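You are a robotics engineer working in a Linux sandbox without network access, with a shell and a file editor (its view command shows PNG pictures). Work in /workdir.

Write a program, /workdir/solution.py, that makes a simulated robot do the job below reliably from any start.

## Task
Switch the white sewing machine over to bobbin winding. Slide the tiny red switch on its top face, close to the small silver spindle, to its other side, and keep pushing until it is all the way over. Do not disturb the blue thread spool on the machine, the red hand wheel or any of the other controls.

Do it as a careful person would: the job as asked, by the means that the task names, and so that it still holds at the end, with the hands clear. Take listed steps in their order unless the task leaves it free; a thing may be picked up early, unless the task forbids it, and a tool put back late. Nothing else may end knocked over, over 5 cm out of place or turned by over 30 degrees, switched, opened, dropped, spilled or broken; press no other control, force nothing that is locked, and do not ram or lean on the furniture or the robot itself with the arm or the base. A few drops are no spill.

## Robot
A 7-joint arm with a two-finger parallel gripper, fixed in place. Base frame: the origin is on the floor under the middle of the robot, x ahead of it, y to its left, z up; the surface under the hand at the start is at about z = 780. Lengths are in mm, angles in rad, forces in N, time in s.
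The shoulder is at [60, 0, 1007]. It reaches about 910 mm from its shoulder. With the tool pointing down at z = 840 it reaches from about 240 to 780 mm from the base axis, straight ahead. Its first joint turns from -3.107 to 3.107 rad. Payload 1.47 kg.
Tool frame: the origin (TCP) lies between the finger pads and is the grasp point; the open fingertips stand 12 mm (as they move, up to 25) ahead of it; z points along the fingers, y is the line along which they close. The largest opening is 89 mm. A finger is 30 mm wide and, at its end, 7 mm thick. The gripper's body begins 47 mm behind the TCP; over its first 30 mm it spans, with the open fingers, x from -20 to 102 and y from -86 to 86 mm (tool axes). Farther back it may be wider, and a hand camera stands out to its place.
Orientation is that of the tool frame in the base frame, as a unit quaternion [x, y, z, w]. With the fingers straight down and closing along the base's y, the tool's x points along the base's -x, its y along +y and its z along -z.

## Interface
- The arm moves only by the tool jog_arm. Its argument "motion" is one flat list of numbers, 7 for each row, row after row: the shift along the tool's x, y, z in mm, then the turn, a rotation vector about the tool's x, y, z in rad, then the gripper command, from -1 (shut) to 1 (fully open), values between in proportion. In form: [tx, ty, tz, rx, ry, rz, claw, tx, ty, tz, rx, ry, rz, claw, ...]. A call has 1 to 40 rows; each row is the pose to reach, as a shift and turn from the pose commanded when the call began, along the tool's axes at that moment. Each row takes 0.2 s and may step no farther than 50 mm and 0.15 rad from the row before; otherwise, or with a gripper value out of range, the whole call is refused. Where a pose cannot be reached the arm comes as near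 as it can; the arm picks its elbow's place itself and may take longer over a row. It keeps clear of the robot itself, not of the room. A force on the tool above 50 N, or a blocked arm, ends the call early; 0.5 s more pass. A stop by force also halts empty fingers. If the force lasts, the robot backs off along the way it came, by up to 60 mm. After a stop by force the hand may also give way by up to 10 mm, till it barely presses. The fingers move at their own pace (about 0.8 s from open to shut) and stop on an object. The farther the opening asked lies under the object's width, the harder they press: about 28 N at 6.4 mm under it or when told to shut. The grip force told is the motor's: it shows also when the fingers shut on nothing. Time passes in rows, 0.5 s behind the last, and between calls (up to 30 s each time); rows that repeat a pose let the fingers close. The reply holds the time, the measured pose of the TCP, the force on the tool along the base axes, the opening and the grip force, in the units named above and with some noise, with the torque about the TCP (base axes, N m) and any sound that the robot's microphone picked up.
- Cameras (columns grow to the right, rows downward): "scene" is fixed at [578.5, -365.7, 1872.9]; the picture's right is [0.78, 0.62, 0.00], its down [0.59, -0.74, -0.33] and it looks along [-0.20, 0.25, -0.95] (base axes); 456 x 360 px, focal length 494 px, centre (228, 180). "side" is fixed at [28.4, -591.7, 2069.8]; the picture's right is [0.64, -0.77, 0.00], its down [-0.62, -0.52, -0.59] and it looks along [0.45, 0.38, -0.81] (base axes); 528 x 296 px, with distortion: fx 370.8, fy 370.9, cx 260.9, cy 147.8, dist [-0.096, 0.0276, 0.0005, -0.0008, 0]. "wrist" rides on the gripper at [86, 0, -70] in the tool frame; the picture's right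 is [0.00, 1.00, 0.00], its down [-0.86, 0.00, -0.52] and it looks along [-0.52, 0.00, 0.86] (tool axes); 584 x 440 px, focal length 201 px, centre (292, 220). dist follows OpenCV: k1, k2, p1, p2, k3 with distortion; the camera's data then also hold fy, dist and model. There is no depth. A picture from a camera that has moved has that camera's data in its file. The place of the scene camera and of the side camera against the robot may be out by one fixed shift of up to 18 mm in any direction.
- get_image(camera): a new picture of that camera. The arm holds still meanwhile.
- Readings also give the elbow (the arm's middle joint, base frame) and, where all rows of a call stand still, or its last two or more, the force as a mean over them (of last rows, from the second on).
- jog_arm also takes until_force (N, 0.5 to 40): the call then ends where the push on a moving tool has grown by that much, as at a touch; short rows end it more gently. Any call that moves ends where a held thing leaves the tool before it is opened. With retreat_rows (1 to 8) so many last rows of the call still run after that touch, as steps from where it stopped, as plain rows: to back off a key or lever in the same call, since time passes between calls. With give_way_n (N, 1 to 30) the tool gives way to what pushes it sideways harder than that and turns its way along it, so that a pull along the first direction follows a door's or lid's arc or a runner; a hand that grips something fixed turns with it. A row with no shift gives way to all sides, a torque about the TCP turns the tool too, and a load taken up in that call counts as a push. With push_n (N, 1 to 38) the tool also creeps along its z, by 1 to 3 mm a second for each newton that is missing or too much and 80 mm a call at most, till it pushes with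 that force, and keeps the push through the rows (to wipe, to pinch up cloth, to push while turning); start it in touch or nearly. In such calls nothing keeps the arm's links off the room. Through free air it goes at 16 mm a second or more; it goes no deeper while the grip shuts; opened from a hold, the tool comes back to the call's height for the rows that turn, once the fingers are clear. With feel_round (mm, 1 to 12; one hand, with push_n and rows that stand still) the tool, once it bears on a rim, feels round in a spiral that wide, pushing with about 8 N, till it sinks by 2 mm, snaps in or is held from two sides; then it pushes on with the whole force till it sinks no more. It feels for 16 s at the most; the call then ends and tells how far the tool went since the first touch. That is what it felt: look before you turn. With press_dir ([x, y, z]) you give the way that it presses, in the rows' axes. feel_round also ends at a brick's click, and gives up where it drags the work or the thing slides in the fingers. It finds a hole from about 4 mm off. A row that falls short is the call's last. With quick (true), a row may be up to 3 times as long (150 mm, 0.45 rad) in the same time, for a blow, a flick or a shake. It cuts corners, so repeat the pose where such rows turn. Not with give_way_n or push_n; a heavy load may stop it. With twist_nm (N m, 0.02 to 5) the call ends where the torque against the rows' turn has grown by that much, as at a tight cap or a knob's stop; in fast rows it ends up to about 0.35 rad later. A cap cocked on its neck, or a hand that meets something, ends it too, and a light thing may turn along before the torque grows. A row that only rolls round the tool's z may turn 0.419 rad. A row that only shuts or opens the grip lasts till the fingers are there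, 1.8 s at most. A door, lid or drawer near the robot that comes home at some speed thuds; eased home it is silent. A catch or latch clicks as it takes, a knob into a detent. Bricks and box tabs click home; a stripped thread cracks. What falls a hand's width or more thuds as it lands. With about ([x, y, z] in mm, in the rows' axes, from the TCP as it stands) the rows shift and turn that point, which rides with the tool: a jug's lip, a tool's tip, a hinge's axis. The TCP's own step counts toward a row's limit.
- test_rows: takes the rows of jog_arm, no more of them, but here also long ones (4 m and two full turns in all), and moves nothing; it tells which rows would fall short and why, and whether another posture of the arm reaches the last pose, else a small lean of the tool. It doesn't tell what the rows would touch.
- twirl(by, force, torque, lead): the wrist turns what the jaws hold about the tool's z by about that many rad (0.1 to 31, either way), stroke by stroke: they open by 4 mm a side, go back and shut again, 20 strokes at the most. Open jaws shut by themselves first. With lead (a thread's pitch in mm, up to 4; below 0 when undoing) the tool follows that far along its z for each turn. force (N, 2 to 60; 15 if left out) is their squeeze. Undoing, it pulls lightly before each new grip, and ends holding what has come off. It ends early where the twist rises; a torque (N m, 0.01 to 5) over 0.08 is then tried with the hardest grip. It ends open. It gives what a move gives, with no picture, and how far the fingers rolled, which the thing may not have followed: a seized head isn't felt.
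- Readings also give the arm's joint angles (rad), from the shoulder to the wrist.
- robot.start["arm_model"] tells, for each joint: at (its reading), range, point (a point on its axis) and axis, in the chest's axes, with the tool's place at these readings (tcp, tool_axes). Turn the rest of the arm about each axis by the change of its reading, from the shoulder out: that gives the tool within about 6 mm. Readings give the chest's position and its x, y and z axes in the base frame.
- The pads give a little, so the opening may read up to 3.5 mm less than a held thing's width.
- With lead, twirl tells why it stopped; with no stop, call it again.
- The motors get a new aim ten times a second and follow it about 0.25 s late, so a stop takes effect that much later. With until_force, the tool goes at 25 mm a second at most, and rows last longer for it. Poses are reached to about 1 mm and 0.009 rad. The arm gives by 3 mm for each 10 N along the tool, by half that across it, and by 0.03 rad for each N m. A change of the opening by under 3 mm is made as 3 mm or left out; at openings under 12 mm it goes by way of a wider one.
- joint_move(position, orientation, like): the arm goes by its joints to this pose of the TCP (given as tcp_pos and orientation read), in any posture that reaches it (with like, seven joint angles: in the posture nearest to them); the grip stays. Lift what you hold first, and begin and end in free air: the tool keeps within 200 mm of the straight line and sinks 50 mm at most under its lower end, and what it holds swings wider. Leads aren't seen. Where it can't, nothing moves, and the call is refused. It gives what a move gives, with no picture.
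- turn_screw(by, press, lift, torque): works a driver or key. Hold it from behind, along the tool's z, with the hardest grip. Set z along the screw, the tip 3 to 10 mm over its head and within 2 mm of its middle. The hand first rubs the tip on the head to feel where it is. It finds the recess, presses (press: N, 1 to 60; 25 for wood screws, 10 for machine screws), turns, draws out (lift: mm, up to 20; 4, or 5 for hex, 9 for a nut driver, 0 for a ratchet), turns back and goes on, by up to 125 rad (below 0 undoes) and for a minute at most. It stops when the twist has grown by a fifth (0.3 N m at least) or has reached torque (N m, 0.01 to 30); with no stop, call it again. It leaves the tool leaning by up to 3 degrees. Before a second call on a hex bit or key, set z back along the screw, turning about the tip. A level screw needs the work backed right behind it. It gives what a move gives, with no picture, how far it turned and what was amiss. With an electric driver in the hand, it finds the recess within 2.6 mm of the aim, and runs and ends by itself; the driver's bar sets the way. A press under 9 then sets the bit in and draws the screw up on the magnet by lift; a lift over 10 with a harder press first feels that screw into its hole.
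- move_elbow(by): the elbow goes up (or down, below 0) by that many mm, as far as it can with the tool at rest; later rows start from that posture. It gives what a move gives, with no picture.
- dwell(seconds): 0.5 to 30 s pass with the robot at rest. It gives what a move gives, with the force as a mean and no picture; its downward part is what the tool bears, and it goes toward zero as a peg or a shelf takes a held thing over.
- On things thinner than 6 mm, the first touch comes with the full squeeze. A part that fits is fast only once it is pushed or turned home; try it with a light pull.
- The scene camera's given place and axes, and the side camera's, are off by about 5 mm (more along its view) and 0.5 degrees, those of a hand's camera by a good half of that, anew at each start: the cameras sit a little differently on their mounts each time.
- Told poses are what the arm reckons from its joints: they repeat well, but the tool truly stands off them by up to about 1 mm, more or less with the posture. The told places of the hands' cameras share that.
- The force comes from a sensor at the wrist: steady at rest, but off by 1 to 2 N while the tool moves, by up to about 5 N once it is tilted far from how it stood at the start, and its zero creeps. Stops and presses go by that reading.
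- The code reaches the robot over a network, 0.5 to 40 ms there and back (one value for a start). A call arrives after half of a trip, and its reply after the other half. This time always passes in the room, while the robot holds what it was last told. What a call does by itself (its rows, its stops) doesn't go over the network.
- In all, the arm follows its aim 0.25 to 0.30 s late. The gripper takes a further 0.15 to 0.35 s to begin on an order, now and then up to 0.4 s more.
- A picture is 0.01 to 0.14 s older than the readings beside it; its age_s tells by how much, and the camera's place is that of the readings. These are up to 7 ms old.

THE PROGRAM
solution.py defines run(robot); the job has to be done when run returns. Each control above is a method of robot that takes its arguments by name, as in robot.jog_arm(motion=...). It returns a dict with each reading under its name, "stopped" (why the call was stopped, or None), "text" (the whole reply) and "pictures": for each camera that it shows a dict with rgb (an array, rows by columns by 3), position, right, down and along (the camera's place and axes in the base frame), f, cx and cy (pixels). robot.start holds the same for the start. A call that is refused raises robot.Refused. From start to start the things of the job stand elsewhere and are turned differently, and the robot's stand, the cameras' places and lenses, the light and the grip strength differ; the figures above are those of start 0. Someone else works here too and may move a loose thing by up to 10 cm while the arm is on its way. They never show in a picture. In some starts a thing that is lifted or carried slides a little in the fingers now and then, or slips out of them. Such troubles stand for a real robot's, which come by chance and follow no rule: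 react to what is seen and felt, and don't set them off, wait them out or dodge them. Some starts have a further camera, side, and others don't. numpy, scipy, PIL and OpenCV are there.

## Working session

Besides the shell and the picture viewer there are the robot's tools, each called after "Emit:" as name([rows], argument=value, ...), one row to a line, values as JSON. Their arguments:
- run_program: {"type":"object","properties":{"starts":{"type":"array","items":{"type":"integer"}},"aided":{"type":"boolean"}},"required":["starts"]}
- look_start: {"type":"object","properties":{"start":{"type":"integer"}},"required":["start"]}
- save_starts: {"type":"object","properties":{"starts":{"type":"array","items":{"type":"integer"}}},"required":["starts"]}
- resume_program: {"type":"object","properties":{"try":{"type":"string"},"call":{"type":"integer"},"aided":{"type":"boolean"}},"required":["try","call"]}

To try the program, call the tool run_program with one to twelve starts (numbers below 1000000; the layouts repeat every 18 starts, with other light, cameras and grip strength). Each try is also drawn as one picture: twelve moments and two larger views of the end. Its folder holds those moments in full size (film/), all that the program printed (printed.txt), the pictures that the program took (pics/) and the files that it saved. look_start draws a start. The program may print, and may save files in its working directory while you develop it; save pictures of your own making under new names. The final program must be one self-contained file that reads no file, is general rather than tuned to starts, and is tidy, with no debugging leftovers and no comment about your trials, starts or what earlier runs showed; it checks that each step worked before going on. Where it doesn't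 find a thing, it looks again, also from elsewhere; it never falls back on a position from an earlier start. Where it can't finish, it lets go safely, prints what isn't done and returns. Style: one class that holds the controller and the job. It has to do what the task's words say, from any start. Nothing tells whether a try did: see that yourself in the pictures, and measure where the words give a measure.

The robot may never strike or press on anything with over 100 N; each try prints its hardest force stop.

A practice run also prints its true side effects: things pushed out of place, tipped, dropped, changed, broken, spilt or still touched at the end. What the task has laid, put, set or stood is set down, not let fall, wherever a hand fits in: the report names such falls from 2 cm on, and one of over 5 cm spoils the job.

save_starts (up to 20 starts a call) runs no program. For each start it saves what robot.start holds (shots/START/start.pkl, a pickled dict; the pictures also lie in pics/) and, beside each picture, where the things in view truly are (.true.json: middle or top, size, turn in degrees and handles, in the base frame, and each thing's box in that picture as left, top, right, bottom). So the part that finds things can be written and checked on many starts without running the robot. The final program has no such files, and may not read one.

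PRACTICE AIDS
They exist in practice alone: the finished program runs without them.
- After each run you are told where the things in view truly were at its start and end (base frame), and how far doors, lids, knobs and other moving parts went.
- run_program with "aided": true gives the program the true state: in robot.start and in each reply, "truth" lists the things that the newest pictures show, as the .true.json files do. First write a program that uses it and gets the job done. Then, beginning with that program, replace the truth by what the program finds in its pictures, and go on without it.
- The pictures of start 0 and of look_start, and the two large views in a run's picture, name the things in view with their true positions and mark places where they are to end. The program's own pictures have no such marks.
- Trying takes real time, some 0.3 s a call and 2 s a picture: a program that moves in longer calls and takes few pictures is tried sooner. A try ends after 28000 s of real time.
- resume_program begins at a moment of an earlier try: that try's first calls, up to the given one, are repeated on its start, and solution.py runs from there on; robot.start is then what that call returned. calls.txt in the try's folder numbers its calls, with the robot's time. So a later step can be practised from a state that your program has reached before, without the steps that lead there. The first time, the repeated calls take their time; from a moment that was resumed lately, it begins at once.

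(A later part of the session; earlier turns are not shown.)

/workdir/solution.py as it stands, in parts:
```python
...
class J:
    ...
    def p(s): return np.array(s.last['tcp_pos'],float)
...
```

View /workdir/pics/a.png

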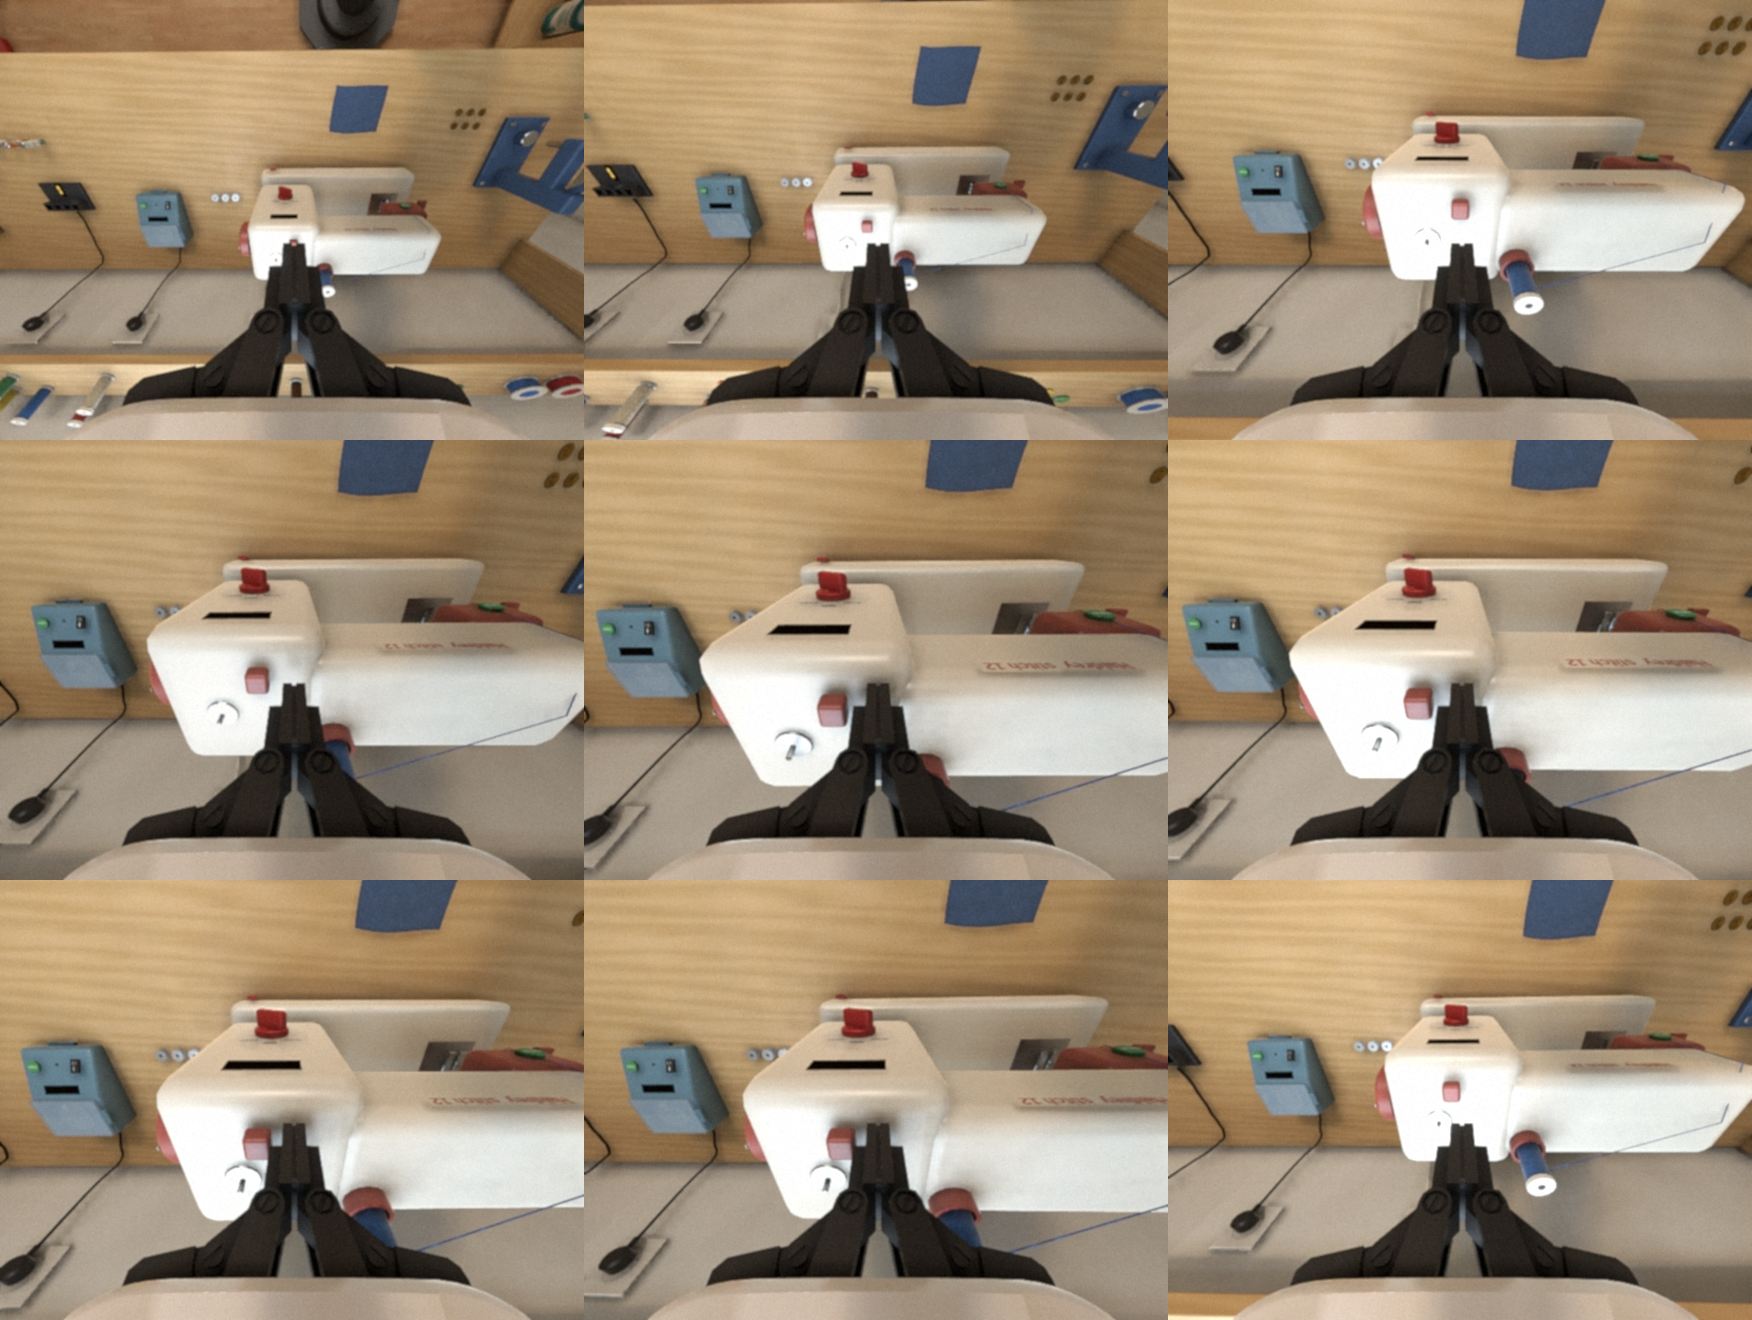

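View /workdir/pics/b.png

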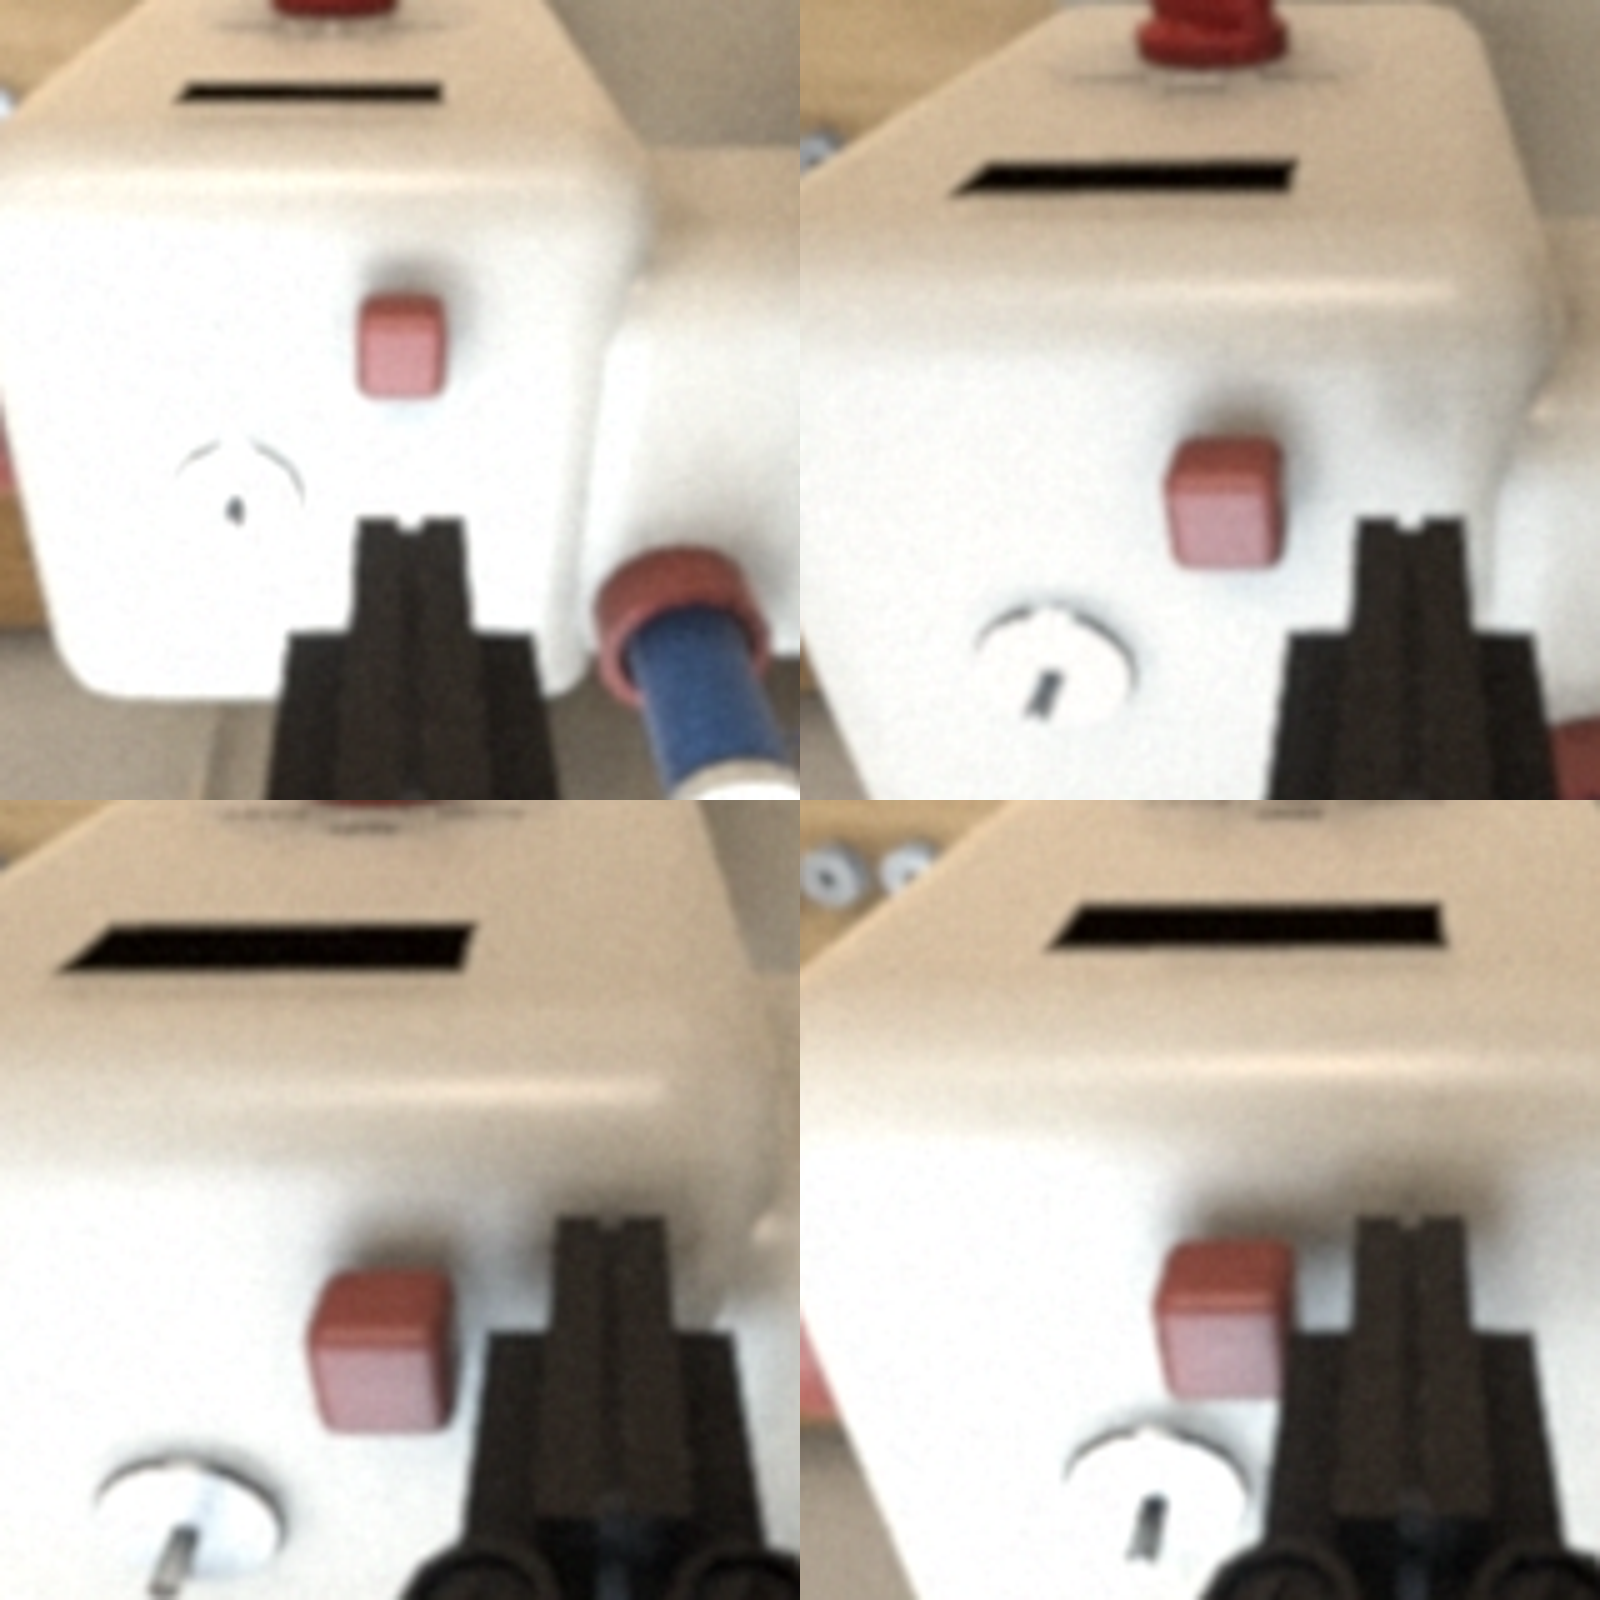

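Emit:
save_starts(starts=[18,19,20,21,22,23,24,25,26,27,28,29,30,31,32,33,34,35,36,37])

```text
shots/18: start.pkl, pics/000_scene.true.json, pics/000_wrist.true.json, pics/000_side.true.json
shots/19: start.pkl, pics/000_scene.true.json, pics/000_wrist.true.json, pics/000_side.true.json
shots/20: start.pkl, pics/000_scene.true.json, pics/000_wrist.true.json, pics/000_side.true.json
shots/21: start.pkl, pics/000_scene.true.json, pics/000_wrist.true.json, pics/000_side.true.json
shots/22: start.pkl, pics/000_scene.true.json, pics/000_wrist.true.json, pics/000_side.true.json
shots/23: start.pkl, pics/000_scene.true.json, pics/000_wrist.true.json, pics/000_side.true.json
shots/24: start.pkl, pics/000_scene.true.json, pics/000_wrist.true.json, pics/000_side.true.json
shots/25: start.pkl, pics/000_scene.true.json, pics/000_wrist.true.json, pics/000_side.true.json
shots/26: start.pkl, pics/000_scene.true.json, pics/000_wrist.true.json, pics/000_side.true.json
shots/27: start.pkl, pics/000_scene.true.json, pics/000_wrist.true.json, pics/000_side.true.json
shots/28: start.pkl, pics/000_scene.true.json, pics/000_wrist.true.json, pics/000_side.true.json
shots/29: start.pkl, pics/000_scene.true.json, pics/000_wrist.true.json, pics/000_side.true.json
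shots/30: start.pkl, pics/000_scene.true.json, pics/000_wrist.true.json, pics/000_side.true.json
shots/31: start.pkl, pics/000_scene.true.json, pics/000_wrist.true.json, pics/000_side.true.json
shots/32: start.pkl, pics/000_scene.true.json, pics/000_wrist.true.json, pics/000_side.true.json
shots/33: start.pkl, pics/000_scene.true.json, pics/000_wrist.true.json, pics/000_side.true.json
shots/34: start.pkl, pics/000_scene.true.json, pics/000_wrist.true.json, pics/000_side.true.json
shots/35: start.pkl, pics/000_scene.true.json, pics/000_wrist.true.json, pics/000_side.true.json
shots/36: start.pkl, pics/000_scene.true.json, pics/000_wrist.true.json, pics/000_side.true.json
shots/37: start.pkl, pics/000_scene.true.json, pics/000_wrist.true.json, pics/000_side.true.json
```

Emit:
save_starts(starts=[38,39,40,41,42,43,44,45,46,47,48,49,50,51,52,53,54,55,56,57])

```text
shots/38: start.pkl, pics/000_scene.true.json, pics/000_wrist.true.json, pics/000_side.true.json
shots/39: start.pkl, pics/000_scene.true.json, pics/000_wrist.true.json, pics/000_side.true.json
shots/40: start.pkl, pics/000_scene.true.json, pics/000_wrist.true.json, pics/000_side.true.json
shots/41: start.pkl, pics/000_scene.true.json, pics/000_wrist.true.json, pics/000_side.true.json
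shots/42: start.pkl, pics/000_scene.true.json, pics/000_wrist.true.json, pics/000_side.true.json
shots/43: start.pkl, pics/000_scene.true.json, pics/000_wrist.true.json, pics/000_side.true.json
shots/44: start.pkl, pics/000_scene.true.json, pics/000_wrist.true.json, pics/000_side.true.json
shots/45: start.pkl, pics/000_scene.true.json, pics/000_wrist.true.json, pics/000_side.true.json
shots/46: start.pkl, pics/000_scene.true.json, pics/000_wrist.true.json, pics/000_side.true.json
shots/47: start.pkl, pics/000_scene.true.json, pics/000_wrist.true.json, pics/000_side.true.json
shots/48: start.pkl, pics/000_scene.true.json, pics/000_wrist.true.json, pics/000_side.true.json
shots/49: start.pkl, pics/000_scene.true.json, pics/000_wrist.true.json, pics/000_side.true.json
shots/50: start.pkl, pics/000_scene.true.json, pics/000_wrist.true.json, pics/000_side.true.json
shots/51: start.pkl, pics/000_scene.true.json, pics/000_wrist.true.json, pics/000_side.true.json
shots/52: start.pkl, pics/000_scene.true.json, pics/000_wrist.true.json, pics/000_side.true.json
shots/53: start.pkl, pics/000_scene.true.json, pics/000_wrist.true.json, pics/000_side.true.json
shots/54: start.pkl, pics/000_scene.true.json, pics/000_wrist.true.json, pics/000_side.true.json
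shots/55: start.pkl, pics/000_scene.true.json, pics/000_wrist.true.json, pics/000_side.true.json
shots/56: start.pkl, pics/000_scene.true.json, pics/000_wrist.true.json, pics/000_side.true.json
shots/57: start.pkl, pics/000_scene.true.json, pics/000_wrist.true.json, pics/000_side.true.json
```

Emit:
save_starts(starts=[58,59,60,61,62,63,64,65,66,67,68,69,70,71,72,73,74,75,76,77])

```text
shots/58: start.pkl, pics/000_scene.true.json, pics/000_wrist.true.json, pics/000_side.true.json
shots/59: start.pkl, pics/000_scene.true.json, pics/000_wrist.true.json, pics/000_side.true.json
shots/60: start.pkl, pics/000_scene.true.json, pics/000_wrist.true.json, pics/000_side.true.json
shots/61: start.pkl, pics/000_scene.true.json, pics/000_wrist.true.json, pics/000_side.true.json
shots/62: start.pkl, pics/000_scene.true.json, pics/000_wrist.true.json, pics/000_side.true.json
shots/63: start.pkl, pics/000_scene.true.json, pics/000_wrist.true.json, pics/000_side.true.json
shots/64: start.pkl, pics/000_scene.true.json, pics/000_wrist.true.json, pics/000_side.true.json
shots/65: start.pkl, pics/000_scene.true.json, pics/000_wrist.true.json, pics/000_side.true.json
shots/66: start.pkl, pics/000_scene.true.json, pics/000_wrist.true.json, pics/000_side.true.json
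shots/67: start.pkl, pics/000_scene.true.json, pics/000_wrist.true.json, pics/000_side.true.json
shots/68: start.pkl, pics/000_scene.true.json, pics/000_wrist.true.json, pics/000_side.true.json
shots/69: start.pkl, pics/000_scene.true.json, pics/000_wrist.true.json, pics/000_side.true.json
shots/70: start.pkl, pics/000_scene.true.json, pics/000_wrist.true.json, pics/000_side.true.json
shots/71: start.pkl, pics/000_scene.true.json, pics/000_wrist.true.json, pics/000_side.true.json
shots/72: start.pkl, pics/000_scene.true.json, pics/000_wrist.true.json, pics/000_side.true.json
shots/73: start.pkl, pics/000_scene.true.json, pics/000_wrist.true.json, pics/000_side.true.json
shots/74: start.pkl, pics/000_scene.true.json, pics/000_wrist.true.json, pics/000_side.true.json
shots/75: start.pkl, pics/000_scene.true.json, pics/000_wrist.true.json, pics/000_side.true.json
shots/76: start.pkl, pics/000_scene.true.json, pics/000_wrist.true.json, pics/000_side.true.json
shots/77: start.pkl, pics/000_scene.true.json, pics/000_wrist.true.json, pics/000_side.true.json
```

```bash
cd /workdir; cat > ov.py <<'E'
import pickle,json,glob,numpy as np
for s in range(78):
    d=pickle.load(open(f'shots/{s}/start.pkl','rb'))
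    t={}
    for f in glob.glob(f'shots/{s}/pics/*.true.json'):
        for x in json.load(open(f))['things']: t.setdefault(x['name'],x)
    sw=t.get('bobbin winder switch',{}).get('centre'); sp=t.get('machine thread spool',{}).get('centre')
    if s<18: print(s,d['joint angles'],d['elbow'])
    else: print(s,s%18,d['tcp_pos'],d['joint angles'][6],len(d['pictures']),sw,None if sp is None or sw is None else np.subtract(sp,sw)[:2],d['pictures']['wrist']['f'],d['pictures']['scene']['f'],'dist' in d['pictures']['scene'])
E
python3 ov.py
```

```text
0 [-1.785, -0.696, 0.581, 1.414, 0.48, 2.278, 2.149] [121.0, 145.2, 1260.1]
1 [1.354, -0.545, -0.492, 1.445, -0.302, 2.166, -2.389] [60.1, -115.2, 1281.8]
2 [-0.665, -0.3, 0.108, 1.218, 0.04, 2.222, 2.604] [34.9, 26.9, 1302.0]
3 [-0.883, -0.239, -0.044, 1.316, -0.009, 2.065, 2.211] [46.9, 12.9, 1304.0]
4 [1.155, -0.559, -0.499, 1.447, -0.312, 2.173, -2.599] [36.1, -116.2, 1279.9]
5 [1.325, -0.517, -0.464, 1.447, -0.267, 2.149, -2.379] [58.0, -105.9, 1284.9]
6 [-1.306, -0.321, 0.04, 1.389, 0.014, 2.073, 1.88] [51.1, 41.8, 1302.1]
7 [-1.321, -0.309, 0.005, 1.379, 0.002, 2.072, 1.829] [51.0, 38.0, 1302.1]
8 [1.358, -0.592, -0.532, 1.44, -0.353, 2.196, -2.45] [59.1, -128.0, 1276.0]
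9 [1.421, -0.66, -0.564, 1.428, -0.433, 2.244, -2.466] [66.1, -147.1, 1266.2]
10 [-0.663, -0.33, 0.082, 1.285, 0.031, 2.185, 2.576] [27.0, 31.2, 1300.9]
11 [-1.251, -0.318, -0.009, 1.384, -0.003, 2.073, 1.881] [46.8, 39.0, 1302.0]
12 [-0.737, -0.464, 0.318, 1.461, 0.162, 2.119, 2.779] [7.0, 70.0, 1290.9]
13 [-1.796, -0.724, 0.578, 1.412, 0.508, 2.302, 2.154] [124.0, 151.1, 1256.1]
14 [-1.421, -0.288, -0.009, 1.36, -0.003, 2.07, 1.71] [55.2, 33.0, 1302.9]
15 [-1.114, -0.34, -0.002, 1.403, -0.002, 2.079, 2.026] [39.1, 42.9, 1301.0]
16 [1.484, -0.534, -0.578, 1.29, -0.375, 2.274, -2.419] [79.0, -113.0, 1282.0]
17 [-0.71, -0.452, 0.281, 1.463, 0.141, 2.112, 2.758] [7.1, 65.1, 1292.9]
18 0 [318.3, -33.5, 1288.1] 2.356 3 [549.0, -308.0, 1057.0] [45. 79.] 200.9 494.5 False
19 1 [235.7, -217.2, 1287.8] 2.25 3 [549.0, -308.0, 1057.0] [43. 40.] 200.9 494.5 False
20 2 [315.3, 58.0, 1288.2] -2.473 3 [549.0, -258.0, 1057.0] [87. 36.] 200.9 494.5 False
21 3 [319.7, -11.6, 1324.4] -2.484 3 [599.0, -258.0, 1057.0] [67. 58.] 200.9 494.5 False
22 4 [299.2, -113.1, 1327.5] 2.628 3 [549.0, -308.0, 1057.0] [67. 58.] 200.9 494.5 False
23 5 [185.3, -261.4, 1287.7] 2.019 3 [599.0, -308.0, 1057.0] [67. 58.] 200.9 494.5 False
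24 6 [274.0, -165.9, 1319.2] 2.515 3 [549.0, -358.0, 1057.0] [67. 58.] 200.9 494.5 False
25 7 [314.0, -64.5, 1325.7] 2.756 3 [600.0, -258.0, 1057.0] [66. 58.] 200.9 481.0 False
26 8 [159.9, -277.6, 1311.1] 1.913 3 [550.0, -308.0, 1057.0] [66. 58.] 200.9 494.5 False
27 9 [290.8, -134.8, 1288.2] 2.562 3 [599.0, -308.0, 1057.0] [67. 58.] 200.9 494.5 False
28 10 [172.8, -269.2, 1319.3] 1.96 3 [549.0, -358.0, 1057.0] [67. 58.] 200.9 494.5 False
29 11 [305.2, -97.7, 1287.9] 2.037 3 [599.0, -308.0, 1057.0] [67. 58.] 200.9 494.5 False
30 12 [262.5, -183.0, 1316.6] 2.475 3 [549.0, -358.0, 1057.0] [67. 58.] 200.9 494.5 False
31 13 [167.9, -272.8, 1323.3] 1.929 3 [600.0, -308.0, 1057.0] [66. 58.] 200.9 494.5 False
32 14 [177.6, -266.6, 1287.7] 1.988 3 [549.0, -358.0, 1057.0] [67. 58.] 200.9 494.5 False
33 15 [209.4, -242.4, 1310.5] 2.115 3 [549.0, -358.0, 1057.0] [67. 58.] 200.9 494.5 False
34 16 [276.4, -162.2, 1288.2] 2.496 3 [549.0, -358.0, 1057.0] [67. 58.] 200.9 494.5 False
35 17 [149.0, -283.8, 1317.1] 1.899 3 [549.0, -358.0, 1057.0] [67. 58.] 200.9 494.5 False
36 0 [237.7, -214.8, 1288.0] 2.258 3 [550.0, -308.0, 1057.0] [44. 79.] 200.9 494.5 False
37 1 [180.8, -264.2, 1288.1] 2.004 3 [549.0, -308.0, 1057.0] [43. 40.] 200.9 494.5 False
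38 2 [319.9, 23.2, 1288.0] 2.396 3 [549.0, -258.0, 1057.0] [87. 36.] 200.9 494.5 False
39 3 [310.8, 78.3, 1288.4] -2.398 3 [599.0, -258.0, 1057.0] [67. 58.] 200.9 460.9 False
40 4 [135.9, -290.4, 1287.6] 1.824 3 [549.0, -308.0, 1057.0] [67. 58.] 200.9 494.5 False
41 5 [318.2, -39.2, 1287.9] 2.342 3 [599.0, -308.0, 1057.0] [67. 58.] 200.9 494.5 False
42 6 [320.4, -10.2, 1324.6] -2.485 3 [549.0, -358.0, 1057.0] [67. 58.] 200.9 494.5 False
43 7 [308.4, 86.3, 1287.9] -2.381 3 [599.0, -258.0, 1057.0] [67. 58.] 200.9 469.4 False
44 8 [150.2, -282.1, 1287.6] 1.874 3 [549.0, -308.0, 1057.0] [67. 58.] 200.9 494.5 False
45 9 [278.7, -158.5, 1288.1] 2.503 3 [599.0, -308.0, 1057.0] [67. 58.] 200.9 494.5 False
46 10 [309.8, -82.4, 1287.6] 2.182 3 [550.0, -358.0, 1057.0] [66. 58.] 200.9 494.5 False
47 11 [181.8, -264.1, 1288.1] 2.002 3 [599.0, -308.0, 1057.0] [67. 58.] 200.9 494.5 False
48 12 [240.1, -212.6, 1288.1] 2.271 3 [549.0, -358.0, 1057.0] [67. 58.] 200.9 494.5 False
49 13 [127.6, -293.7, 1287.9] 1.798 3 [599.0, -308.0, 1057.0] [67. 58.] 200.9 494.5 False
50 14 [220.6, -232.8, 1287.5] 2.176 3 [549.0, -358.0, 1057.0] [67. 58.] 200.9 494.5 False
51 15 [319.2, -23.1, 1288.3] -2.566 3 [549.0, -358.0, 1057.0] [67. 58.] 200.9 494.5 False
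52 16 [242.0, -209.8, 1310.8] 2.328 3 [550.0, -358.0, 1057.0] [66. 58.] 200.9 494.5 False
53 17 [260.9, -186.4, 1288.0] 2.435 3 [549.0, -358.0, 1057.0] [67. 58.] 200.9 494.5 False
54 0 [300.2, -112.5, 1323.9] 2.627 3 [550.0, -308.0, 1057.0] [44. 79.] 200.9 494.5 False
55 1 [92.5, -306.7, 1288.0] 1.681 3 [550.0, -308.0, 1057.0] [42. 40.] 200.9 494.5 False
56 2 [189.6, -258.2, 1288.0] 2.035 3 [549.0, -258.0, 1057.0] [87. 36.] 200.9 494.5 False
57 3 [294.5, -126.1, 1287.8] 2.583 3 [599.0, -258.0, 1057.0] [67. 58.] 200.9 494.5 False
58 4 [296.2, -122.6, 1288.0] 2.152 3 [549.0, -308.0, 1057.0] [67. 58.] 200.9 494.5 False
59 5 [308.2, -88.3, 1315.5] 2.677 3 [599.0, -308.0, 1057.0] [67. 58.] 200.9 494.5 False
60 6 [238.7, -214.1, 1287.7] 2.265 3 [549.0, -358.0, 1057.0] [67. 58.] 200.9 494.5 False
61 7 [148.1, -284.1, 1287.9] 1.857 3 [599.0, -258.0, 1057.0] [67. 58.] 200.9 494.5 False
62 8 [134.9, -290.2, 1287.8] 1.819 3 [549.0, -308.0, 1057.0] [67. 58.] 200.9 494.5 False
63 9 [253.7, -196.5, 1287.5] 2.429 3 [599.0, -308.0, 1057.0] [67. 58.] 200.9 494.5 False
64 10 [171.8, -270.2, 1288.3] 1.967 3 [549.0, -358.0, 1057.0] [67. 58.] 200.9 494.5 False
65 11 [269.7, -172.8, 1322.8] 2.506 3 [599.0, -308.0, 1057.0] [67. 58.] 200.9 494.5 False
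66 12 [319.7, 21.4, 1288.3] 2.389 3 [549.0, -358.0, 1057.0] [67. 58.] 200.9 494.5 False
67 13 [310.7, -78.9, 1288.1] 2.016 3 [599.0, -308.0, 1057.0] [67. 58.] 200.9 494.5 False
68 14 [313.7, 67.4, 1319.3] -2.562 3 [549.0, -358.0, 1057.0] [67. 58.] 200.9 494.5 False
69 15 [288.3, -140.1, 1288.1] 2.55 3 [549.0, -358.0, 1057.0] [67. 58.] 200.9 494.5 False
70 16 [131.2, -292.4, 1288.2] 1.81 3 [549.0, -358.0, 1057.0] [67. 58.] 200.9 494.5 False
71 17 [138.7, -289.1, 1287.6] 1.84 3 [549.0, -358.0, 1057.0] [67. 58.] 200.9 494.5 False
72 0 [109.9, -301.0, 1314.0] 1.747 3 [549.0, -308.0, 1057.0] [45. 79.] 200.9 494.5 False
73 1 [219.7, -233.3, 1287.6] 2.175 3 [549.0, -308.0, 1057.0] [43. 40.] 200.9 494.5 False
74 2 [315.2, 52.8, 1329.6] -2.45 3 [549.0, -258.0, 1057.0] [87. 36.] 200.9 444.4 False
75 3 [155.5, -279.9, 1287.8] 1.895 3 [599.0, -258.0, 1057.0] [67. 58.] 200.9 494.5 False
76 4 [105.0, -302.7, 1288.1] 1.721 3 [549.0, -308.0, 1057.0] [67. 58.] 200.9 494.5 False
77 5 [306.4, 93.7, 1311.4] -2.491 3 [599.0, -308.0, 1057.0] [67. 58.] 200.9 494.5 False
```

```bash
cd /workdir; cat > vis.py <<'E'
import numpy as np, cv2, pickle, json, glob
def project(p,P):
    d=np.asarray(P,float)-p['position']; z=d@p['along']
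    x=d@p['right']/z; y=d@p['down']/z
    if 'dist' in p:
        k1,k2,p1,p2,k3=p['dist']; r=x*x+y*y; g=1+r*(k1+r*(k2+r*k3))
        x,y=x*g+2*p1*x*y+p2*(r+2*x*x), y*g+p1*(r+2*y*y)+2*p2*x*y
    return np.stack([p['cx']+p['f']*x,p['cy']+p.get('fy',p['f'])*y],-1)
def bird(p,c,half=300,res=1.0):
    g=np.arange(-half,half,res)
    X,Y=np.meshgrid(-g,-g,indexing='ij')
    P=np.stack([X+c[0],Y+c[1],0*X+c[2]],-1)
    uv=project(p,P).astype(np.float32)
    return cv2.remap(p['rgb'],uv[...,0]-.5,uv[...,1]-.5,cv2.INTER_LINEAR)
def truth(s):
    t={}
    for f in glob.glob(f'shots/{s}/pics/*.true.json'):
        for x in json.load(open(f))['things']: t.setdefault(x['name'],x)
    return t
E
python3 - <<'E'
from vis import *
from PIL import Image
ims=[]
ims.append(bird(pickle.load(open('runs/002_start3/v5.pkl','rb'))['pictures']['wrist'],(600,-258,1050),350))
ims.append(bird(pickle.load(open('runs/002_start3/v3.pkl','rb'))['pictures']['wrist'],(600,-258,1050),350))
ims.append(bird(pickle.load(open('shots/17/start.pkl','rb'))['pictures']['scene'],(550,-358,1050),350))
ims.append(bird(pickle.load(open('shots/2/start.pkl','rb'))['pictures']['scene'],(550,-258,1050),350))
out=[]
for im in ims:
    im=cv2.resize(im[170:430,:480].copy(),None,fx=2,fy=2)
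    for k in range(0,960,100): cv2.line(im,(k,0),(k,519),(0,200,0),1); cv2.putText(im,str(350-k//2),(k+2,12),0,.4,(0,0,255))
    for k in range(60,520,100): cv2.line(im,(0,k),(959,k),(0,200,0),1); cv2.putText(im,str(180-k//2),(2,k-2),0,.4,(0,0,255))
    out.append(im)
Image.fromarray(np.vstack([np.hstack(out[:2]),np.hstack(out[2:])])).save('pics/a.png')
E
```

```text
(no output)
```

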